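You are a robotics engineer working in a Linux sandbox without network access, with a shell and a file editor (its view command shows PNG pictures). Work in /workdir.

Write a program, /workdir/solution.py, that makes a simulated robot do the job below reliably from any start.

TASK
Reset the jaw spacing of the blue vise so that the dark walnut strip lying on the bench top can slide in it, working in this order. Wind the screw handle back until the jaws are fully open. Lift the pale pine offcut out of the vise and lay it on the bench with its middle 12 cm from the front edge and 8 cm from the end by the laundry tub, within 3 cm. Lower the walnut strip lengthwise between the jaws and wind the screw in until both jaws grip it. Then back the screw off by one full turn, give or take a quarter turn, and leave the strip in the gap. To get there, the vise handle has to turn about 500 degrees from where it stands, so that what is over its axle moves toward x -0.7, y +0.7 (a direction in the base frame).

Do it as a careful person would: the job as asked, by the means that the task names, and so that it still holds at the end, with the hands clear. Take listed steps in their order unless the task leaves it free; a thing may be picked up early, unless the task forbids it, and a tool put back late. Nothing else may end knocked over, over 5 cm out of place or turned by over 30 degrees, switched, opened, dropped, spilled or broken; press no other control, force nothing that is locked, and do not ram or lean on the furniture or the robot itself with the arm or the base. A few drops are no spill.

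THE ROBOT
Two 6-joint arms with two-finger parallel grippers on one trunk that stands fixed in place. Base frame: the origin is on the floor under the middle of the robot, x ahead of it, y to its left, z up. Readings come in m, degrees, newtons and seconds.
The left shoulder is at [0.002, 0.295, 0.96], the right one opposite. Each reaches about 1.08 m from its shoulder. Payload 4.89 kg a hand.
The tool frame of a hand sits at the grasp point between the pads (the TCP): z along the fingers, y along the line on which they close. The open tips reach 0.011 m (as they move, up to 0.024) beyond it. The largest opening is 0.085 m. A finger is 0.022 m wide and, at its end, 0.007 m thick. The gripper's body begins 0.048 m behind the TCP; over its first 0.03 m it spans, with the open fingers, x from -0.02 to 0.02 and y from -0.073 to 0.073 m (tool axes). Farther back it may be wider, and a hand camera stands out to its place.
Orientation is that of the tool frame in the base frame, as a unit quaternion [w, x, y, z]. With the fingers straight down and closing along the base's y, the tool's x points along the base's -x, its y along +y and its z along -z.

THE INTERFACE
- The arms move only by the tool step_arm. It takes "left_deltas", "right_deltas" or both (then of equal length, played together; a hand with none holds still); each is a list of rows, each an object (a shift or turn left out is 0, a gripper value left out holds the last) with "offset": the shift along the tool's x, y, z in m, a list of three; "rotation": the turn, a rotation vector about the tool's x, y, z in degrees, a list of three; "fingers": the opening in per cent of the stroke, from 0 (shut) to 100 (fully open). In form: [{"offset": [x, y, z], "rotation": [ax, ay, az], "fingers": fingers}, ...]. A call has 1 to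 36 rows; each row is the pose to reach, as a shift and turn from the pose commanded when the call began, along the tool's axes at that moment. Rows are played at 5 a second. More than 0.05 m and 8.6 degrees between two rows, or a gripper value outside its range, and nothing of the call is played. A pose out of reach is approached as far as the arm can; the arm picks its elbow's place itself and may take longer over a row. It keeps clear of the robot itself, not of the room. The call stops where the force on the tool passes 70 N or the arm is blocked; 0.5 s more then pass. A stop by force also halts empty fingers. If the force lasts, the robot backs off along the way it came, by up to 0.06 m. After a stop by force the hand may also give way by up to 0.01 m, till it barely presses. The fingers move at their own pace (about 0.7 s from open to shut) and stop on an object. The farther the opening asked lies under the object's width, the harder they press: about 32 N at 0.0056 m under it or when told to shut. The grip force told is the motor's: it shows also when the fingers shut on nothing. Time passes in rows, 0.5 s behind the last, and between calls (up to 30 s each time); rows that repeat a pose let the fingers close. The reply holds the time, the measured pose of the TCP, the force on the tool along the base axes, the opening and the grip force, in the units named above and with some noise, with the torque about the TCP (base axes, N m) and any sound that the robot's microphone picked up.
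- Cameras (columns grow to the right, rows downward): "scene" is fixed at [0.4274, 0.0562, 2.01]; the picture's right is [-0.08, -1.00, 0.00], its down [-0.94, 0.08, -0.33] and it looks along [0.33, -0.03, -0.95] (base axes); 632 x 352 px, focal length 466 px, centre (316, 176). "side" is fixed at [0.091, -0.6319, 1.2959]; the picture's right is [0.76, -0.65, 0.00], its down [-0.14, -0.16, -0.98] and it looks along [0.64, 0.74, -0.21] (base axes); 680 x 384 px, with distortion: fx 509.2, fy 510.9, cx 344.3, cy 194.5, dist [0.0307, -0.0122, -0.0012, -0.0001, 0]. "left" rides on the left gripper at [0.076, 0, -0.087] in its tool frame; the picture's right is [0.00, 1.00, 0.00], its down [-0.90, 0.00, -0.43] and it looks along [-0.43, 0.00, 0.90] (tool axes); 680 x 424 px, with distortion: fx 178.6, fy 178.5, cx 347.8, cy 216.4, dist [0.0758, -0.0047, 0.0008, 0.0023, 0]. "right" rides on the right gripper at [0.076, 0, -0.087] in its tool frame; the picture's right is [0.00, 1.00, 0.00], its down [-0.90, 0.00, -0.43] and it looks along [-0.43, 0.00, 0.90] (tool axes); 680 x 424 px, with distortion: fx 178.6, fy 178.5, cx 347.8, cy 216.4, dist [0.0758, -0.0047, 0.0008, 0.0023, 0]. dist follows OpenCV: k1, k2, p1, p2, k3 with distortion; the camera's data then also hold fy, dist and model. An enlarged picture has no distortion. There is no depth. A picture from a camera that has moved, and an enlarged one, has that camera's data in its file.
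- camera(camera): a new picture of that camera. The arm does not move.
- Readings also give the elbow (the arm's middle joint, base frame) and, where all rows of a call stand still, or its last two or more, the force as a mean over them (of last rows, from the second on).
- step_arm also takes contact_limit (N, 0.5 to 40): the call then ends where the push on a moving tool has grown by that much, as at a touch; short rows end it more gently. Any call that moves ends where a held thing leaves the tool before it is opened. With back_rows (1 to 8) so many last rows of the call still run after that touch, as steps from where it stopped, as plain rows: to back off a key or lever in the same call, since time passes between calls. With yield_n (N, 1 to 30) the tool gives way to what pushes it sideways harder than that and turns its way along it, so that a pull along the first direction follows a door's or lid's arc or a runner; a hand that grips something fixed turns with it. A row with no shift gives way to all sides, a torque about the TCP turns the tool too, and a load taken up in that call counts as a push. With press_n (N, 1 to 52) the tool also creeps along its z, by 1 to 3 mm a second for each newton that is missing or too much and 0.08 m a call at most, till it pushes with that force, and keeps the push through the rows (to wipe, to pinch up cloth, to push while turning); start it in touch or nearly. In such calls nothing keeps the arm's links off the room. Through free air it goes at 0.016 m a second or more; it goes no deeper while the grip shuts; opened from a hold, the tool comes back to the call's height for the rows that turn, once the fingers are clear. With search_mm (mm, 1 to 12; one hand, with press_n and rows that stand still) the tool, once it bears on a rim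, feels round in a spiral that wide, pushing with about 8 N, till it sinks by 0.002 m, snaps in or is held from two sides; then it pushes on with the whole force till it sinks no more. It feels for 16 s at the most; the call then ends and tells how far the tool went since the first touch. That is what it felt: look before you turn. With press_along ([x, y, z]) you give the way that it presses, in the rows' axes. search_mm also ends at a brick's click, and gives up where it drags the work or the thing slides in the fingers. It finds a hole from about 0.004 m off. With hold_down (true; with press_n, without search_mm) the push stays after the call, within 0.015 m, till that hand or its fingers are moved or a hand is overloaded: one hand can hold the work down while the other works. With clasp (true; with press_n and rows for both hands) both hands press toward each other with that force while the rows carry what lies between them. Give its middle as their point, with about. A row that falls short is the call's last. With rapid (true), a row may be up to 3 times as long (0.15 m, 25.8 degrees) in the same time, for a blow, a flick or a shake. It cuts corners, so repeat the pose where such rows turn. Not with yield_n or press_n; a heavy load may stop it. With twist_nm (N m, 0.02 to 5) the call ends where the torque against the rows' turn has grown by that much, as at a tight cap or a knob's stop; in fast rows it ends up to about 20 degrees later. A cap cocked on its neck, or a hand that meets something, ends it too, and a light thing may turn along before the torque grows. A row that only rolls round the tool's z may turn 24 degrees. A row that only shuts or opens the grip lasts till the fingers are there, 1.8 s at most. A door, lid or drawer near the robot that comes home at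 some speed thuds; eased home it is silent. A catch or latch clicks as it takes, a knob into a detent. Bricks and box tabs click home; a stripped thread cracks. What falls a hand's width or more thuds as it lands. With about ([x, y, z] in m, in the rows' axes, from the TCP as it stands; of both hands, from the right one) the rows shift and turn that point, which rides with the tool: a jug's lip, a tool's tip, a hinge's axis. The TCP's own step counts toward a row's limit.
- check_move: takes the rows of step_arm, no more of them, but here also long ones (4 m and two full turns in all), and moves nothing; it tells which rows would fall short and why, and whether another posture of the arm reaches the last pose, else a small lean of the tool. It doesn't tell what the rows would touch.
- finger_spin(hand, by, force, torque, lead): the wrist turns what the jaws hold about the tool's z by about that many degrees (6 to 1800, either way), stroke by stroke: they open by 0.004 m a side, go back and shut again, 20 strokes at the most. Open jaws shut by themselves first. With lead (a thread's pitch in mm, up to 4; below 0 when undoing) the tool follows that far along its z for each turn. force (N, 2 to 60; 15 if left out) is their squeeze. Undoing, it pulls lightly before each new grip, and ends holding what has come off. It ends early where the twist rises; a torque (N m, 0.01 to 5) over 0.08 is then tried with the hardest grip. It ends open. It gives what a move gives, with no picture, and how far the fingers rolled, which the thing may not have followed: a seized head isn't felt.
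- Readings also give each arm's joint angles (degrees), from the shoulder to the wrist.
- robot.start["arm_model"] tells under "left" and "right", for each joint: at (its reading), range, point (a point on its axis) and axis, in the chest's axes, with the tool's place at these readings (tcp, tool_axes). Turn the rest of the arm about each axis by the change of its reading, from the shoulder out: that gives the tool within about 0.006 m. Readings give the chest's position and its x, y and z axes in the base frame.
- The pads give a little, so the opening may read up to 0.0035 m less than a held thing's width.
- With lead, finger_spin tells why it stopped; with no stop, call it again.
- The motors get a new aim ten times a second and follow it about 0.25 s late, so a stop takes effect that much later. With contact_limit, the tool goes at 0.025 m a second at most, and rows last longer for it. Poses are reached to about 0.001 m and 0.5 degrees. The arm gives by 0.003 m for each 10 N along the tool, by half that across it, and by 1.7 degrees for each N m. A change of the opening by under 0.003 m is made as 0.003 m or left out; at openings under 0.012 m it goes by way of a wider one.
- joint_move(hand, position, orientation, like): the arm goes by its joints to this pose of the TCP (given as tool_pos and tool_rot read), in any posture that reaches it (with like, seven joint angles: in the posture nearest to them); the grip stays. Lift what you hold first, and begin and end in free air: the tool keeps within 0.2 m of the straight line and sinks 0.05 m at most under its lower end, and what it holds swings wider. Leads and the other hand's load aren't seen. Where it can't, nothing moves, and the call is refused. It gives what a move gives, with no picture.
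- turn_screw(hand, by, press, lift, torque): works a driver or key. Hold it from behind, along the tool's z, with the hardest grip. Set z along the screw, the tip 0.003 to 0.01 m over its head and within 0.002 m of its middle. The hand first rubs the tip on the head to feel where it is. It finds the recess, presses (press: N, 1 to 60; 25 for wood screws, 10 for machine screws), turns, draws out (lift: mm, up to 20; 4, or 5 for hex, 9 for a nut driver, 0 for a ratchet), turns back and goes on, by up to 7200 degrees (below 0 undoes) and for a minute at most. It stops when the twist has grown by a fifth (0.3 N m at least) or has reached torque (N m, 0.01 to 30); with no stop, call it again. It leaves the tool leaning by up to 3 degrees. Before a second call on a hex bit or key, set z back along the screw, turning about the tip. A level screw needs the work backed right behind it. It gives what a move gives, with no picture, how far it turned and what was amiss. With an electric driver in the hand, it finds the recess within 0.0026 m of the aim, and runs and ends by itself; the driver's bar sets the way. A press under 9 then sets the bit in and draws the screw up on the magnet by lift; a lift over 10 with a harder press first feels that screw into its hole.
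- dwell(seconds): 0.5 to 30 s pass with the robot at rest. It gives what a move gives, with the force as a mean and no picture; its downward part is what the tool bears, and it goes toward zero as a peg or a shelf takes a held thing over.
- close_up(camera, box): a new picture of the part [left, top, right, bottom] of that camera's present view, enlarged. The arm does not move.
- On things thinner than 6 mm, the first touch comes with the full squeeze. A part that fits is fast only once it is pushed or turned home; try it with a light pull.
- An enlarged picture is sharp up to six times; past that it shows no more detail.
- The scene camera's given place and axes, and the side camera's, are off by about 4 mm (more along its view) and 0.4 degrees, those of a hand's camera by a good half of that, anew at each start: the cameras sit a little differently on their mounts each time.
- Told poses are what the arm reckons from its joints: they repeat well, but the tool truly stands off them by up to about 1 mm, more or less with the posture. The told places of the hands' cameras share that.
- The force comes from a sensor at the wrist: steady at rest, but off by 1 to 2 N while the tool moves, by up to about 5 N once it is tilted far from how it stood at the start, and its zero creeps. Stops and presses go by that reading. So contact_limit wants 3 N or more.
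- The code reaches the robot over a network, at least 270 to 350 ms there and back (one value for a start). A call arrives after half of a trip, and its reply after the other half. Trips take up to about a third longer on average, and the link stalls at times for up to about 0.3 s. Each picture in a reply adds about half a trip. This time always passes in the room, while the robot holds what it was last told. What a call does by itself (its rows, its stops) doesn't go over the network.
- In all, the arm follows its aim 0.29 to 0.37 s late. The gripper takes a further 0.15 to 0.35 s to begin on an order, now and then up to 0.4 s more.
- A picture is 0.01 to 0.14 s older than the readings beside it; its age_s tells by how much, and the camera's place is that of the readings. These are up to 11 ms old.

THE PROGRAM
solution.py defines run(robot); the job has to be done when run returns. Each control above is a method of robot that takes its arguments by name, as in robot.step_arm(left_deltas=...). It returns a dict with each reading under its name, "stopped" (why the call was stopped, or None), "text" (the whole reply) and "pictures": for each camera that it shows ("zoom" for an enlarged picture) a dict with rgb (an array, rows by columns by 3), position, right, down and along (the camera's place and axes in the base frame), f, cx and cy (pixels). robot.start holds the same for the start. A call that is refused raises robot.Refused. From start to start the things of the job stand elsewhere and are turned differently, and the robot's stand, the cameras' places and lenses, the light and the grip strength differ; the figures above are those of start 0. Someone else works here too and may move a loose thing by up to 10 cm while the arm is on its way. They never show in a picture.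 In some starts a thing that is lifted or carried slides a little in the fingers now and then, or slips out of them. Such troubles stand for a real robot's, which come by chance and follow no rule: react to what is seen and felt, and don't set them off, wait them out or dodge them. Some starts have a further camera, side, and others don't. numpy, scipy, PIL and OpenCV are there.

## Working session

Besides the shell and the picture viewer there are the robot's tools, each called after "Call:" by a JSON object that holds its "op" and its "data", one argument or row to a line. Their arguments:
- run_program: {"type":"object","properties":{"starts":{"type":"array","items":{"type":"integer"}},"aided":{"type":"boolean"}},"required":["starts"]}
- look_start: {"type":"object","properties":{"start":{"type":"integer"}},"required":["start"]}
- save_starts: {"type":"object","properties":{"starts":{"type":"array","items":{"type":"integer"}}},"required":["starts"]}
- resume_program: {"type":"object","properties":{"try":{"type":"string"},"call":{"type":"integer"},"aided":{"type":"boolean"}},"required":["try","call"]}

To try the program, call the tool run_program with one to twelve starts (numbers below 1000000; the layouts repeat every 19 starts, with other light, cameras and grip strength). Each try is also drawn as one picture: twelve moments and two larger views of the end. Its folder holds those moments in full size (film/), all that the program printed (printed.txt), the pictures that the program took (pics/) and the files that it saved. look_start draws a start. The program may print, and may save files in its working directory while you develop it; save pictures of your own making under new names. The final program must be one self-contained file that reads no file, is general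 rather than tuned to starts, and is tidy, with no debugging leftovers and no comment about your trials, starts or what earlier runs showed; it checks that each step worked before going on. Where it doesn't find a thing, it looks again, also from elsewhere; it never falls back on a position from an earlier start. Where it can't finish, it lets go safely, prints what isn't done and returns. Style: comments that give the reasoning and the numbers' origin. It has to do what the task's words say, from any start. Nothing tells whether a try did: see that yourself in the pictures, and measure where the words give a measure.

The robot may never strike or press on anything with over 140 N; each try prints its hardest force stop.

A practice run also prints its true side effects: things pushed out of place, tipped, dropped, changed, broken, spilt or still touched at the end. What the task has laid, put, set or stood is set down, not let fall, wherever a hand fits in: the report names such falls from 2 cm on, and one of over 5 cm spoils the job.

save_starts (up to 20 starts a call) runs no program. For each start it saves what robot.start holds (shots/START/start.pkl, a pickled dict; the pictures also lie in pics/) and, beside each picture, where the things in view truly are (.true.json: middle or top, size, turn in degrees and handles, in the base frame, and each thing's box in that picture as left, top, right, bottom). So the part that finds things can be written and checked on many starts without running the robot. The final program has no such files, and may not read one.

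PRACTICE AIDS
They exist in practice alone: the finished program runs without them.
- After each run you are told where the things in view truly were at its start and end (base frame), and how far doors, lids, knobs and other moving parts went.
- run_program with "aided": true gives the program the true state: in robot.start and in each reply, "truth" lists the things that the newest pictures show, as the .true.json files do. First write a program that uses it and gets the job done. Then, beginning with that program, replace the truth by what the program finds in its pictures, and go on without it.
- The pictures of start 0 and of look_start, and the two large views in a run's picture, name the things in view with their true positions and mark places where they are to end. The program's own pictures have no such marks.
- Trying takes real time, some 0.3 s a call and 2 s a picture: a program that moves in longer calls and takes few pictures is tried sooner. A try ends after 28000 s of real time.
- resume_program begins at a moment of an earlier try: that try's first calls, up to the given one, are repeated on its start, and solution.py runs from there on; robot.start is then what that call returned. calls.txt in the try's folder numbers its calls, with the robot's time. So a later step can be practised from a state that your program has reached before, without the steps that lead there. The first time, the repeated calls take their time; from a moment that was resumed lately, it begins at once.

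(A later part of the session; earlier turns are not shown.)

```bash
mkdir -p /workdir/src; cd /workdir/src; cat > 10_things.py <<'EOF'
"""Reset the blue vise so that the walnut strip can slide in it.

The right hand works the crank, the left hand moves the wood. Lengths are in m, angles in degrees,
and a pose is a 4 x 4 matrix in the base frame unless its name says otherwise.
"""
import itertools

import cv2
import numpy as np
from scipy.spatial.transform import Rotation

X, Y, Z = np.eye(3)


class Trouble(Exception):
    """A step can't be done; the text says why."""


# ---------------------------------------------------------------- geometry

def unit(v):
    v = np.asarray(v, float)
    return v / np.linalg.norm(v, axis=-1, keepdims=True)


def wrap(angle):
    return (angle + 180) % 360 - 180


def shift(*xyz):
    pose = np.eye(4)
    pose[:3, 3] = np.ravel(xyz)
    return pose


def turn(axis, angle=1.0):
    """The turn by angle about a unit axis or, without an angle, by a rotation vector."""
    pose = np.eye(4)
    pose[:3, :3] = Rotation.from_rotvec(np.multiply(axis, angle), degrees=True).as_matrix()
    return pose


def apply(pose, points):
    """Points (n, 3) carried by one pose or by a stack of them."""
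    return np.asarray(points) @ np.swapaxes(pose[..., :3, :3], -1, -2) + pose[..., None, :3, 3]


def between(a, b):
    """The shift and the rotation vector that lead from pose a to pose b, in a's axes."""
    step = np.linalg.solve(a, b)
    return step[:3, 3], Rotation.from_matrix(step[:3, :3]).as_rotvec(degrees=True)


def heading(pose):
    return np.degrees(np.arctan2(pose[1, 0], pose[0, 0]))


def leaning(lean, camera_ahead):
    """Fingers that close along y and point down, leaning toward +x.

    The hand camera stands out on the tool's +x side: ahead of and above the fingers, or else
    behind and beneath them.
    """
    return turn(Y, 180 - lean) @ turn(Z, 180 * camera_ahead)


def box_distance(points, pose, half):
    local = apply(np.linalg.inv(pose), points)
    beyond = np.abs(local) - half
    return np.linalg.norm(np.maximum(beyond, 0), axis=-1) + np.minimum(beyond.max(axis=-1), 0)


# ---------------------------------------------------------------- the things

class Block:
    """A piece of wood. Its frame has x along its length and z toward its upper face."""

    def __init__(self, name, size):
        self.name, self.size, self.pose = name, np.array(size), None

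    def box(self):
        return self.pose, self.size / 2

    def outline(self):
        """Points 2 cm apart on the four long edges, in the block's frame."""
        return np.array(list(itertools.product(np.linspace(-1, 1, 11), (-1, 1), (-1, 1)))) * self.size / 2


class Vise:
    """The vise and its bench. Sizes were triangulated from hand camera pictures.

    The frame sits where the screw's axis meets the fixed jaw's face: x runs along the jaws, to the
    right for someone facing the handle, and y along the screw, into the bench. angle is the knob's
    direction from +x toward +z; the jaws open as it grows.
    """
    PITCH = 0.006           # the jaw's travel in one turn
    CRANK = 0.060           # from the screw's axis to the knob's
    KNOB_END = 0.126        # from the sliding jaw's face out to the knob's free end
    BENCH = -0.070          # heights over the screw: the bench top,
    FLOOR = 0.030           # the steel slide that work rests on,
    TOP = 0.078             # and the jaws' top

    def __init__(self, frame):
        self.frame, self.gap, self.angle = frame, 0.043, 0.0
        self.front, self.end = -0.06, -0.5      # the bench's edges; generous until they are seen

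    def turned_to(self, angle):
        self.gap += (angle - self.angle) / 360 * self.PITCH
        self.angle = angle

    def local(self, pose):
        return np.linalg.solve(self.frame, pose)

    def boxes(self):
        """What hands and wood have to stay clear of, as (pose, half size)."""
        gap, bench = self.gap, self.BENCH
        spans = [
            ((self.end, 2.0), (self.front, 0.7), (-1.0, bench)),            # bench
            ((-1.0, 2.0), (self.front + 0.6, 1.0), (-1.0, 1.0)),            # wall
            ((-0.2, 2.0), (self.front + 0.42, 1.0), (bench + 0.4, 1.0)),    # what hangs on it
            ((-0.08, 0.08), (-0.025, 0.135), (bench, bench + 0.025)),       # foot
            ((-0.056, 0.056), (0.0, 0.15), (bench, 0.034)),                 # body and anvil
            ((-0.056, 0.056), (0.0, 0.07), (0.0, 0.06)),                    # the fixed jaw's back
            ((-0.056, 0.056), (0.0, 0.04), (0.0, self.TOP)),                # fixed jaw
            ((-0.056, 0.056), (-gap - 0.05, -gap), (-0.022, self.TOP)),     # sliding jaw
            ((-0.025, 0.025), (-gap, 0.0), (-0.01, self.FLOOR)),            # slide
            ((-0.078, 0.078), (-gap - self.KNOB_END, -gap - 0.05), (-0.078, 0.078)),    # handle's sweep
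        ]
        return [(self.frame @ shift(np.mean(s, axis=1)), np.ptp(s, axis=1) / 2) for s in spans]

EOF
cat > 20_arm.py <<'EOF'

# ---------------------------------------------------------------- the arms

STROKE = 0.085          # the fingers' largest opening
REACH_SPARE = 0.008     # kept short of a straight elbow, where the arm tracks badly
ROLL_SPARE = 5          # kept short of a joint's end


def hand_spheres(opening):
    """The hand as spheres (x, y, z, radius) in the tool frame, from its data sheet and pictures."""
    tip = 0.024 - 0.013 * (min(opening, 0.04) / STROKE) ** 2     # the tips advance as they shut
    spheres = [(0, 0, -0.075, 0.03), (0.082, 0, -0.099, 0.025), (0.05, 0, -0.105, 0.015),
               (-0.042, 0, -0.09, 0.025)] + [(0, 0, z, 0.04) for z in (-0.11, -0.15, -0.19)]
    for side in (-1, 1):
        pad = side * opening / 2
        spheres += [(x, pad + side * 0.004, z, 0.004) for x in (-0.007, 0.007) for z in (tip - 0.004, 0.004)]
        spheres += [(0, pad + side * 0.011, -0.012, 0.011), (0, pad + side * 0.018, -0.036, 0.016),
                    (0, side * 0.053, -0.065, 0.02)]
    return np.array(spheres)


class Arm:
    """One arm: its kinematics, ways through the room, and the calls that move it."""

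    def __init__(self, robot, side):
        self.robot, self.side = robot, side
        model = robot.start['arm_model'][side]
        point, axis = np.array(model['point']), np.array(model['axis'])
        self.base = np.array(robot.start['chest position']) + point[0]
        self.sense = axis[0][2]                 # the two arms mirror each other
        self.upper = np.linalg.norm(np.cross(point[3] - point[1], axis[1]))
        self.fore = np.linalg.norm(np.cross(point[4] - point[3], axis[1]))
        self.offset = (point[5] - point[0]) @ axis[1]
        self.link = abs((point[6] - point[5]) @ axis[5])
        self.hand = abs((model['tcp'] - point[5]) @ axis[6])
        self.range = np.array(model['range'])[[0, 1, 4, 6]]
        self.read(robot.start)
        self.aim = self.pose

    def read(self, reply):
        w, x, y, z = reply[self.side + '_tool_rot']
        self.pose = shift(reply[self.side + '_tool_pos'])
        self.pose[:3, :3] = Rotation.from_quat([x, y, z, w]).as_matrix()
        self.width = reply[self.side + '_width']
        self.roll = reply[self.side + '_joint angles'][-1]
        self.force = np.array(reply[self.side + '_wrist_force'])

    # -- kinematics

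    def solve(self, poses):
        """For a stack of poses, with the elbow up: spare reach, last joint, whether all joints are
        in range, and the centres of spheres of 0.055 m that cover wrist and forearm."""
        z = poses[:, :3, 2]
        wrist = poses[:, :3, 3] - self.hand * z - self.base
        radius = np.maximum(np.hypot(wrist[:, 0], wrist[:, 1]), 0.2)
        pan = np.arctan2(wrist[:, 1], wrist[:, 0]) - np.arcsin(self.offset / radius)
        out = np.c_[np.cos(pan), np.sin(pan), 0 * pan]
        across = np.cross(Z, out)
        link = unit(np.cross(z, across))
        knee = wrist - self.link * link
        ahead, up = (knee * out).sum(1), knee[:, 2]
        span = np.hypot(ahead, up)
        bend = np.arccos(np.clip((span ** 2 - self.upper ** 2 - self.fore ** 2)
                                 / (2 * self.upper * self.fore), -1, 1))
        lift = np.arctan2(ahead, up) - np.arctan2(self.fore * np.sin(bend), self.upper + self.fore * np.cos(bend))
        pitch = lift + bend + np.pi / 2 - np.arctan2((link * out).sum(1), link[:, 2])
        x = poses[:, :3, 0]
        roll = self.sense * np.arctan2((np.cross(x, link) * z).sum(1), -(link * x).sum(1))
        joints = np.degrees(np.c_[self.sense * pan, lift, pitch, roll])
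        fits = ((joints > self.range[:, 0] + ROLL_SPARE) & (joints < self.range[:, 1] - ROLL_SPARE)).all(1)
        fits &= np.abs((z * across).sum(1)) < 0.97      # 14 degrees from the wrist's singular line
        elbow = self.upper * (np.sin(lift)[:, None] * out + np.cos(lift)[:, None] * Z)
        fore_end = knee - self.offset * across
        body = [wrist - 0.01 * z, knee - 0.01 * link, (knee + fore_end) / 2]
        body += [fore_end + t * (elbow - fore_end) for t in (0, 0.25, 0.5)]
        return self.upper + self.fore - span, joints[:, 3], fits, np.stack(body, 1) + self.base

    def with_roll(self, pose, roll):
        """The pose turned about its z until the last joint reads roll."""
        return pose @ turn(Z, self.sense * (roll - self.solve(pose[None])[1][0]))

    def in_reach(self, pose):
        """The pose, drawn toward the shoulder as far as the reach demands."""
        for _ in range(4):
            lack = REACH_SPARE + 0.002 - self.solve(pose[None])[0][0]
            if lack <= 0:
                break
            pose = shift(unit((self.base - pose[:3, 3]) * [1, 1, 0]) * lack * 1.1) @ pose
        return pose

    def clearance(self, poses, boxes, opening, load=None):
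        """For each pose, the room between the boxes and the arm with its load (points in the tool
        frame); -1 for a pose that the arm can't take."""
        poses = np.asarray(poses)
        spare, _, fits, body = self.solve(poses)
        spheres = hand_spheres(opening)
        if load is not None:
            spheres = np.r_[spheres, np.c_[load, np.zeros(len(load))]]
        points = np.concatenate([apply(poses, spheres[:, :3]), body], axis=1)
        radii = np.r_[spheres[:, 3], np.full(body.shape[1], 0.055)]
        room = np.min([(box_distance(points, *box) - radii).min(1) for box in boxes], axis=0)
        return np.where(fits & (spare >= REACH_SPARE), room, -1.0)

    def passable(self, way, boxes, opening, room, load=None):
        """Whether a way keeps that much room and doesn't cross the last joint's end."""
        return (self.clearance(way, boxes, opening, load).min() >= room
                and np.abs(np.diff(self.solve(np.array(way))[1])).max(initial=0) < 90)

    # -- ways: lists of poses, one for each row

    @staticmethod
    def line(a, b, step=0.02, twist=5):
        offset, spin = between(a, b)
        count = int(max(np.linalg.norm(offset) / step, np.linalg.norm(spin) / twist)) + 1
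        return [a @ shift(offset * t) @ turn(spin * t) for t in np.arange(1, count + 1) / count]

    def sweep(self, a, b):
        """A straight way on which the last joint goes evenly from its first to its last angle,
        the long way round if its end lies in the short one."""
        first, last = self.solve(np.array([a, b]))[1]
        axis = np.cross(a[:3, 2], b[:3, 2])
        tilt = np.degrees(np.arctan2(np.linalg.norm(axis), a[:3, 2] @ b[:3, 2]))
        axis = axis / max(np.linalg.norm(axis), 1e-9)
        offset = b[:3, 3] - a[:3, 3]
        for count in itertools.count(int(max(np.linalg.norm(offset) / 0.035, abs(last - first) / 8, tilt / 8)) + 1, 2):
            way = [a]
            for t in np.arange(1, count + 1) / count:
                pose = turn(axis, tilt * t) @ a
                pose[:3, 3] = a[:3, 3] + offset * t
                way.append(self.with_roll(self.in_reach(pose), first + (last - first) * t))
            steps = [between(p, q) for p, q in zip(way, way[1:])]
            if all(np.linalg.norm(s) < 0.045 and np.linalg.norm(r) < 8.2 for s, r in steps) or count > 150:
                return way[1:]

    def route(self, goal, boxes, opening):
        """A way for the empty hand: straight if that is clear, else up, across and down."""
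        start = self.pose
        ends = self.clearance([start, goal], boxes, opening)
        if ends[1] < 0:
            return None
        room = min(0.02, 0.6 * ends[1], 0.6 * ends[0] if ends[0] > 0 else -1)
        for rise in (0, 0.05, 0.1, 0.15, 0.2):
            height = min(start[2, 3], goal[2, 3]) + rise
            stops = [self.in_reach(shift(0, 0, max(height - p[2, 3], 0)) @ p) for p in (start, goal)]
            way = self.sweep(start, stops[0]) + self.sweep(*stops) + self.sweep(stops[1], goal)
            free = self.clearance(way, boxes, opening)
            # A hand that starts in touch with something has four rows to get away from it.
            if free[4:].min(initial=1) >= (room if room > 0 else min(0.01, 0.6 * ends[1])) and free[:4].min() >= room:
                return way
        return None

    # -- calls

    def play(self, way, opening=None, loaded=False, **options):
        """Run through the poses; returns why the robot stopped early, or None.

        Rows count from the commanded pose. In free air the measured pose stands in for it, which
        also takes out any drift. Under load the two differ by the arm's give, and the command is kept.
        """
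        for first in range(0, len(way), 20):        # 20 rows turn by less than 180 degrees
            origin = self.aim if loaded or first else self.pose
            rows = []
            for pose in way[first:first + 20]:
                offset, spin = between(origin, pose)
                rows.append({'offset': offset.tolist(), 'rotation': spin.tolist()})
                if opening is not None:
                    rows[-1]['fingers'] = 100 * opening / STROKE
            reply = self.robot.step_arm(**{self.side + '_deltas': rows}, **options)
            self.read(reply)
            self.aim = self.pose if reply['stopped'] else way[first:first + 20][-1]
            if reply['stopped']:
                return reply['stopped']
        return None

    def fingers(self, opening):
        self.play([self.aim] * 2, opening, loaded=True)

    def travel(self, goal, boxes, opening):
        """Take the empty hand to goal; False if there is no clear way."""
        way = self.route(goal, boxes, opening)
        if way is None:
            return False
        stop = self.play(way + [goal], opening)
        if stop:
            raise Trouble(f'the {self.side} arm met something on its way ({stop})')
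        return True

EOF
cat > 40_crank.py <<'EOF'

# ---------------------------------------------------------------- the crank

class Crank:
    """The right hand at the vise's handle.

    The knob is fast on its bar and would roll out of a hand that only circles. So the hand rolls
    along with it and closes along the knob's path: one pad pushes, and a small error in the
    circle only lets the knob creep across the pads. At the wrist's end the hand takes a new grip.
    """
    OPEN = 0.045            # 14 mm of room on each side of the 17 mm knob
    DEPTH = 0.010           # TCP past the knob's end: the tips then stay 10 mm off the bar
    ROLL_END = 166          # the last joint ends at 175 degrees
    ARC = 64                # a call's turn; in a longer one the running force swings far enough to stop it
    STOP_FORCE = 12         # the screw runs at about 6 N

    def __init__(self, arm, vise):
        self.arm, self.vise, self.flip = arm, vise, 0

    def pose(self, angle, back=0.0):
        vise = self.vise
        out = vise.gap + (angle - vise.angle) / 360 * vise.PITCH + vise.KNOB_END - self.DEPTH + back
        return vise.frame @ turn(Y, -angle) @ shift(vise.CRANK, -out, 0) @ turn(X, -90) @ turn(Z, self.flip)

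    def room(self, way):
        """How far the wrist can follow the knob in that direction (+1 opens, -1 shuts)."""
        roll = self.arm.solve(self.pose(self.vise.angle)[None])[1][0]
        return self.ROLL_END + way * self.arm.sense * roll if abs(roll) < self.ROLL_END + 3 else 0

    def choose_grip(self, way):
        rooms = []
        for self.flip in (0, 180):
            rooms.append(self.room(way))
        self.flip = 180 * int(np.argmax(rooms))

    def follow(self):
        """The gripped knob is where the pads are."""
        x, _, z = self.vise.local(self.arm.pose)[:3, 3]
        self.vise.turned_to(self.vise.angle + wrap(np.degrees(np.arctan2(z, x)) - self.vise.angle))

    def holding(self):
        return 0.013 < self.arm.width < 0.022

    def take(self, way, boxes):
        self.choose_grip(way)
        at_knob = self.pose(self.vise.angle)
        if not self.arm.travel(self.pose(self.vise.angle, back=0.06), boxes, self.OPEN):
            raise Trouble('the right hand has no clear way to the handle')
        if self.arm.play(self.arm.line(self.arm.pose, at_knob, 0.005), contact_limit=4):
            return False
        self.arm.fingers(0)
        return self.holding()

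    def regrip(self, way):
        arm, before = self.arm, self.flip
        arm.fingers(self.OPEN)
        here = self.pose(self.vise.angle)
        arm.play([here])
        self.choose_grip(way)
        if self.flip != before:
            # Half a turn toward the middle of the joint's range, in rows that only roll.
            arm.play([arm.pose @ turn(Z, -arm.sense * np.sign(arm.roll) * 179 * k / 8) for k in range(1, 9)])
            arm.play([self.pose(self.vise.angle)])
        arm.fingers(0)

    def release(self):
        self.arm.fingers(self.OPEN)
        self.arm.play(self.arm.line(self.arm.pose, self.arm.pose @ shift(0, 0, -0.07)))

    def arc(self, by, row=8, **options):
        start = self.vise.angle
        count = int(np.ceil(abs(by) / row))
        stop = self.arm.play([self.pose(start + by * k / count) for k in range(1, count + 1)], loaded=True, **options)
        self.follow()
        return stop

    def blocked(self, way):
        """Lead the knob by 7 degrees, which the arm's give turns into about 17 N, or 1 N m.

        A free screw follows to within 3 degrees; at a stop it stays, and is now hand-tight.
        """
        before = self.vise.angle
        self.arc(7 * way, row=1.5)
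        stuck = self.holding() and way * (self.vise.angle - before) < 2
        self.arm.play([self.pose(self.vise.angle)], loaded=True)
        return stuck

    def wind(self, goal):
        """Turn the gripped knob to the angle goal. Returns 'there', 'blocked' or 'lost'."""
        way = np.sign(goal - self.vise.angle)
        for _ in range(60):
            left = way * (goal - self.vise.angle)
            if not self.holding():
                return 'lost'
            if left < 5:
                return 'there'
            if self.room(way) < 25:
                self.regrip(way)
                continue
            # 8 degrees of the wrist's range are kept for trying a stop.
            if self.arc(way * min(left, self.ARC, self.room(way) - 8), contact_limit=self.STOP_FORCE):
                if self.holding() and self.blocked(way):
                    return 'blocked'
        return 'lost'

EOF
cat > 50_plan.py <<'EOF'

# ---------------------------------------------------------------- planning for the left hand

class Planner:
    """Finds grips and ways for the wood.

    A block is taken by one end, because the jaws hide its middle in the vise. The bench lies at
    the edge of the arm's reach, so the hand has to lean outward; it leans along the block, which
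    keeps the pads flat on its sides.
    """
    SIDE_ROOM = 0.014       # between each open pad and the wood
    TIGHT = 0.003           # least room at a grip, where all places are freshly measured
    LOOSE = 0.015           # least room under way

    def __init__(self, arm, vise, blocks):
        self.arm, self.vise, self.blocks = arm, vise, blocks
        self.clutter = np.zeros((0, 3))     # points on low things that lie on the bench

    def boxes(self, without=None):
        return self.vise.boxes() + [b.box() for b in self.blocks if b is not without and b.pose is not None]

    def opening(self, block):
        return min(block.size[1] + 2 * self.SIDE_ROOM, STROKE)

    def grips(self, block, pose):
        """Tool poses that can take the block where it lies, the best first."""
        length, _, height = block.size
        # The TCP stays 28 mm or more over the block's foot, so that the tips miss what it lies on.
        level = max(height / 2 - 0.022, 0.029 - height / 2)
        options = list(itertools.product((0, 180), (0.028, 0.02, 0.014), range(10, 66, 5), (False, True)))
        poses = np.array([pose @ turn(Z, end) @ shift(inset - length / 2, 0, level) @ leaning(lean, ahead)
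                          for end, inset, lean, ahead in options])
        room = self.arm.clearance(poses, self.boxes(block), self.opening(block))
        # The same once more without the bench: the tips are always near it, whatever else is.
        above = self.arm.clearance(poses, self.boxes(block)[1:], self.opening(block))
        spare = self.arm.solve(poses)[0]
        inset, lean = np.array(options, float)[:, 1:3].T
        # Room and spare reach count up to what is ample; a grip nearer the middle has less to hold
        # against the block's weight, and an upright hand leaves more lean to make up for a slip.
        worth = np.minimum(above, 0.012) + 0.3 * np.minimum(spare, 0.03) + 0.3 * inset - 2e-5 * lean
        return [poses[i] for i in np.argsort(-worth) if room[i] >= self.TIGHT and above[i] >= 2 * self.TIGHT]

    def over(self, grip):
        """The pose from which a grip is looked at and gone to."""
        return self.arm.in_reach(shift(0, 0, 0.07) @ grip @ shift(0, 0, -0.03))

    def descent(self, block, grip):
        """The open hand's way from over(grip) to the grip, or None."""
        near = self.arm.in_reach(shift(0, 0, 0.035) @ grip @ shift(0, 0, -0.01))
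        way = self.arm.line(self.over(grip), near), self.arm.line(near, grip, 0.005)
        clear = self.arm.passable(way[0] + way[1], self.boxes(block), self.opening(block), self.TIGHT)
        return way if clear else None

    def raised(self, tool, rise):
        """The way straight up, bent toward the shoulder where the reach runs out."""
        return [self.arm.in_reach(p) for p in self.arm.line(tool, shift(0, 0, rise) @ tool, 0.015)]

    def carry(self, block, tool, held, goal):
        """The way that takes a block, held at the pose held in the tool frame, from the tool pose
        to straight over its goal pose, as low as is clear. None if there is no such way."""
        arm, boxes = self.arm, self.boxes(block)
        load, width = apply(held, block.outline()), block.size[1]
        end = goal @ np.linalg.inv(held)
        if arm.clearance([end], boxes, width + 0.016)[0] < self.TIGHT:      # room to let go
            return None
        # The block has to go down straight until it is level with whatever stands beside it.
        for rise in np.arange(0.03, 0.22, 0.01):
            above = shift(0, 0, rise) @ end
            room = arm.clearance([above], boxes, width, load)[0]
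            if room < 0 or room >= 1.6 * self.LOOSE:
                break
        down = arm.line(above, shift(0, 0, 0.005) @ end, 0.01)
        if room < 0 or not arm.passable(down, boxes, width, 0.001, load):
            return None
        for height in np.arange(above[2, 3], above[2, 3] + 0.16, 0.02):
            up = self.raised(tool, max(height - tool[2, 3], 0))
            top = self.raised(above, max(up[-1][2, 3] - above[2, 3], 0))[::-1]
            across = [arm.in_reach(p) for p in arm.line(up[-1], top[0])]
            if (arm.passable(up + across[:1], boxes, width, -0.003, load)       # it starts in touch
                    and arm.passable(across + top + [above], boxes, width, 1.5 * self.LOOSE, load)):
                return up, across + top[1:] + [above]
        return None

    def transfer(self, block, pose, goals):
        """A grip that takes the block from pose to one of the goal poses, or None."""
        for grip in self.grips(block, pose):
            if self.descent(block, grip) and self.delivery(block, grip, np.linalg.solve(grip, pose), goals):
                return grip
        return None

    def delivery(self, block, tool, held, goals):
        """The first goal that the held block can be taken to, either end first, and the way there."""
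        for goal in goals:
            for end in (goal, goal @ turn(Z, 180)):
                way = self.carry(block, tool, held, end)
                if way:
                    return end, way
        return None

    def lying(self, block, x, y, angle):
        """The block's pose on the bench at a place and heading in the vise's frame."""
        return self.vise.frame @ shift(x, y, self.vise.BENCH + block.size[2] / 2) @ turn(Z, angle)

    def has_room(self, block, pose, room):
        """Whether the block could lie there: on the bench and that far from everything else."""
        points = apply(pose, block.outline())
        x, y, _ = apply(np.linalg.inv(self.vise.frame), points).T
        if x.min() < self.vise.end - 0.005 or y.min() < self.vise.front - 0.005:
            return False
        if box_distance(self.clutter, pose, block.size / 2).min(initial=1) < room:
            return False
        return all(box_distance(points, *box).min() >= room for box in self.boxes(block)[1:])

    def waysides(self, block, pose, goals):
        """Free places on the bench, the nearest first, from which one grip takes the block to a goal."""
        local = self.vise.local(pose)
        steps = np.arange(-0.12, 0.121, 0.03)
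        moves = sorted(itertools.product(steps, steps, range(-75, 91, 15)),
                       key=lambda m: np.hypot(m[0], m[1]) + abs(m[2]) * 0.001)
        for dx, dy, twist in moves:
            place = self.lying(block, local[0, 3] + dx, local[1, 3] + dy, heading(local) + twist)
            if self.has_room(block, place, 0.02) and self.transfer(block, place, goals) is not None:
                yield place

    def swing(self, block, goals):
        """For a block that lies across the arm's line too far out for any grip: the least turn that
        brings one end in reach. Shut fingers hook over the far edge near that end and draw it in,
        while the other end stays. Returns the tool's poses, or None."""
        length, width, height = block.size
        boxes = self.boxes(block)
        for angle, end in itertools.product(range(15, 91, 5), (0, 180)):
            frame = block.pose @ turn(Z, end)           # its +x end is the one that is drawn in
            far = np.sign((frame[:3, 3] - self.arm.base) @ frame[:3, 1])
            pivot = frame @ shift(-length / 2, 0, 0)

            def swung(by, pivot=pivot, far=far):
                return pivot @ turn(Z, -far * by) @ np.linalg.inv(pivot)

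            if not all(self.has_room(block, swung(by) @ frame, 0.004) for by in range(10, angle + 6, 5)):
                continue
            # Tried 5 degrees short, since the turn only comes out about as meant.
            if self.transfer(block, swung(angle - 5) @ frame, goals) is None:
                continue
            edge = frame @ shift(length / 2 - 0.022, far * width / 2, height / 2)
            for lean, skew, ahead in itertools.product(range(40, 66, 5), (0.5, 0.25, 0.75, 0, 1), (True, False)):
                # The fingers' lower side rests on the edge, 8 mm past the TCP and so 16 mm from their tips.
                hook = (edge @ turn(Z, far * (90 - skew * min(angle, 40))) @ leaning(lean, ahead)
                        @ shift(0.011 if ahead else -0.011, 0, -0.008))
                way = [shift(apply(swung(by), [hook[:3, 3]])[0] - hook[:3, 3]) @ hook
                       for by in np.arange(0, angle + 0.1, 2.5)]
                if self.arm.passable([self.over(way[0])] + way + [self.over(way[-1])], boxes, 0, 2 * self.TIGHT):
                    return way
        return None

EOF
cat > ../dev/plantest.py <<'EOF'
import pickle,json,time,sys
exec(''.join(open('/workdir/src/'+f).read() for f in('10_things.py','20_arm.py','40_crank.py','50_plan.py')))
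class R: pass
def goals_w(vise,w): return [vise.frame@shift(dx,-vise.gap/2,vise.FLOOR+w.size[2]/2) for dx in(0,-0.004,-0.008,-0.012)]
def desc(pl,g):
    z=g[:3,2]; sp,roll,_,_=pl.arm.solve(g[None])
    return 'dir %.0f lean %.0f roll %.0f spare %.3f'%(np.degrees(np.arctan2(z[1],z[0])),np.degrees(np.arccos(-z[2])),roll[0],sp[0])
for i in range(19):
    r=R(); r.start=pickle.load(open(f'/workdir/shots/{i}/start.pkl','rb'))
    T={x['name']:x for x in json.load(open(f'/workdir/shots/{i}/pics/000_scene.true.json'))['things']}
    arm=Arm(r,'left'); piv=np.array(T['vise handle']['pivot'])
    vise=Vise(shift(piv)@turn(Z,-45)@shift(0,0.1053,0)); vise.gap=0.0484; vise.front=0.52-0.5734; vise.end=0.45-(piv[0]-piv[1])*.7071
    pine=Block('pine',(0.22,0.038,0.06)); w=Block('walnut',(0.2,0.038,0.038))
    pine.pose=shift(T['pine offcut']['centre'])@turn(Z,-45)@shift(0,-0.008,0); w.pose=shift(T['walnut offcut']['centre'])@turn(Z,T['walnut offcut']['yaw'])
    pl=Planner(arm,vise,[pine,w]); t=time.time()
    gp=[pl.lying(pine,vise.end+0.08,vise.front+0.12,90)]
    g=pl.transfer(pine,pine.pose,gp); s='pine '+(desc(pl,g) if g is not None else 'NONE'); pine.pose=gp[0]
    G=goals_w(vise,w); g=pl.transfer(w,w.pose,G)
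    if g is not None: s+=' | direct '+desc(pl,g)
    else:
        done=False
        if pl.grips(w,w.pose):
            for place in itertools.islice(pl.waysides(w,w.pose,G),12):
                g=pl.transfer(w,w.pose,[place])
                if g is not None: s+=' | stage '+desc(pl,g)+' to %s %.0f'%(np.round(place[:2,3]-w.pose[:2,3],3),wrap(heading(place)-heading(w.pose))); done=True; break
        if not done:
            way=pl.swing(w,G); s+=' | swing '+(desc(pl,way[0])+' by %.0f'%((len(way)-1)*2.5) if way else 'NONE')
    print(i,s,'%.1fs'%(time.time()-t),flush=True)
EOF
cd ../dev; python3 plantest.py
```

```text
0 pine dir -45 lean 15 roll -23 spare 0.034 | swing dir -41 lean 40 roll 150 spare 0.018 by 20 0.9s
1 pine dir -45 lean 15 roll -23 spare 0.034 | direct dir 10 lean 20 roll 17 spare 0.019 2.2s
2 pine dir -45 lean 15 roll -23 spare 0.034 | swing NONE 0.6s
3 pine dir -45 lean 15 roll -23 spare 0.034 | direct dir -26 lean 20 roll 157 spare 0.036 0.3s
4 pine dir -45 lean 15 roll -23 spare 0.034 | swing NONE 13.1s
5 pine dir -45 lean 15 roll -23 spare 0.034 | swing dir -46 lean 40 roll 144 spare 0.050 by 15 3.2s
6 pine dir -45 lean 15 roll -23 spare 0.034 | direct dir -14 lean 20 roll -8 spare 0.038 0.3s
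7 pine dir -45 lean 15 roll -23 spare 0.034 | swing NONE 0.9s
8 pine dir -45 lean 15 roll -23 spare 0.034 | direct dir -49 lean 20 roll 129 spare 0.038 0.2s
9 pine dir -45 lean 15 roll -23 spare 0.034 | direct dir -67 lean 65 roll 121 spare 0.026 0.3s
10 pine dir -45 lean 15 roll -23 spare 0.034 | stage dir 18 lean 30 roll -155 spare 0.021 to [-0.021  0.021] 0 7.2s
11 pine dir -45 lean 15 roll -23 spare 0.034 | direct dir -43 lean 30 roll -42 spare 0.032 0.3s
12 pine dir -45 lean 15 roll -23 spare 0.034 | direct dir 0 lean 20 roll 5 spare 0.071 0.3s
13 pine dir -45 lean 15 roll -23 spare 0.035 | direct dir -65 lean 50 roll 119 spare 0.035 0.2s
14 pine dir -45 lean 25 roll -21 spare 0.038 | direct dir -37 lean 30 roll 150 spare 0.048 0.2s
15 pine dir -45 lean 15 roll -23 spare 0.034 | swing dir 8 lean 40 roll -170 spare 0.025 by 15 0.3s
16 pine dir -45 lean 15 roll -23 spare 0.034 | swing NONE 0.3s
17 pine dir -45 lean 15 roll -23 spare 0.034 | direct dir -9 lean 20 roll -4 spare 0.057 0.3s
18 pine dir -45 lean 15 roll -23 spare 0.034 | swing NONE 0.3s
```

```bash
cd /workdir; ls -la . src dev runs; wc -l src/* dev/*
```

```text
.:
total 40
drwxr-xr-x  8 agent agent 4096 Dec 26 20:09 .
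drwxr-xr-x 22 root  root  4096 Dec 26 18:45 ..
drwxr-xr-x  2 agent agent 4096 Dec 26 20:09 dev
drwxr-xr-x  2 agent agent 4096 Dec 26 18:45 pics
drwxr-xr-x 12 agent agent 4096 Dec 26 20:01 runs
drwxr-xr-x 21 agent agent 4096 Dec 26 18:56 shots
-rw-r--r--  1 agent agent 6227 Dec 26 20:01 solution.py
drwxr-xr-x  2 agent agent 4096 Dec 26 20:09 src
drwxr-xr-x  3 agent agent 4096 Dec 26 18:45 start0

dev:
total 6772
drwxr-xr-x 2 agent agent    4096 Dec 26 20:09 .
drwxr-xr-x 8 agent agent    4096 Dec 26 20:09 ..
-rw-r--r-- 1 agent agent  940017 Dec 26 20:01 a.png
-rw-r--r-- 1 agent agent    4207 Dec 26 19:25 base.py
-rw-r--r-- 1 agent agent    1050 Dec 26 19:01 geo.py
-rw-r--r-- 1 agent agent 1859199 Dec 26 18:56 m0.png
-rw-r--r-- 1 agent agent 1856950 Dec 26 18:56 m1.png
-rw-r--r-- 1 agent agent 1908485 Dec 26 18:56 m2.png
-rw-r--r-- 1 agent agent  331060 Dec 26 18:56 m3.png
-rw-r--r-- 1 agent agent     428 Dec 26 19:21 mont.py
-rw-r--r-- 1 agent agent    1940 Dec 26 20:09 plantest.py
-rw-r--r-- 1 agent agent    1368 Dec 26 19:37 skew.py

runs:
total 48
drwxr-xr-x 12 agent agent 4096 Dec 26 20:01 .
drwxr-xr-x  8 agent agent 4096 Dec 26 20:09 ..
drwxr-xr-x  4 agent agent 4096 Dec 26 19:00 002_start0
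drwxr-xr-x  4 agent agent 4096 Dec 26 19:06 003_start0
drwxr-xr-x  4 agent agent 4096 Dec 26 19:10 004_start0
drwxr-xr-x  4 agent agent 4096 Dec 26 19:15 005_start0
drwxr-xr-x  4 agent agent 4096 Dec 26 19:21 006_start0
drwxr-xr-x  4 agent agent 4096 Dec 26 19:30 007_start0
drwxr-xr-x  4 agent agent 4096 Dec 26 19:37 008_start0
drwxr-xr-x  4 agent agent 4096 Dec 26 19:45 009_start0
drwxr-xr-x  4 agent agent 4096 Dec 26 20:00 010_start0
drwxr-xr-x  4 agent agent 4096 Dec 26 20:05 011_start0

src:
total 48
drwxr-xr-x 2 agent agent 4096 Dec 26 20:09 .
drwxr-xr-x 8 agent agent 4096 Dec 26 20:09 ..
-rw-r--r-- 1 agent agent 4896 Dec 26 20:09 10_things.py
-rw-r--r-- 1 agent agent 9759 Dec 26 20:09 20_arm.py
-rw-r--r-- 1 agent agent 4543 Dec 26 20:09 40_crank.py
-rw-r--r-- 1 agent agent 8835 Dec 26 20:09 50_plan.py
    130 src/10_things.py
    187 src/20_arm.py
    105 src/40_crank.py
    154 src/50_plan.py
   3417 dev/a.png
     78 dev/base.py
     22 dev/geo.py
   6873 dev/m0.png
   6978 dev/m1.png
   7136 dev/m2.png
   1122 dev/m3.png
      8 dev/mont.py
     28 dev/plantest.py
     27 dev/skew.py
  26265 total
```

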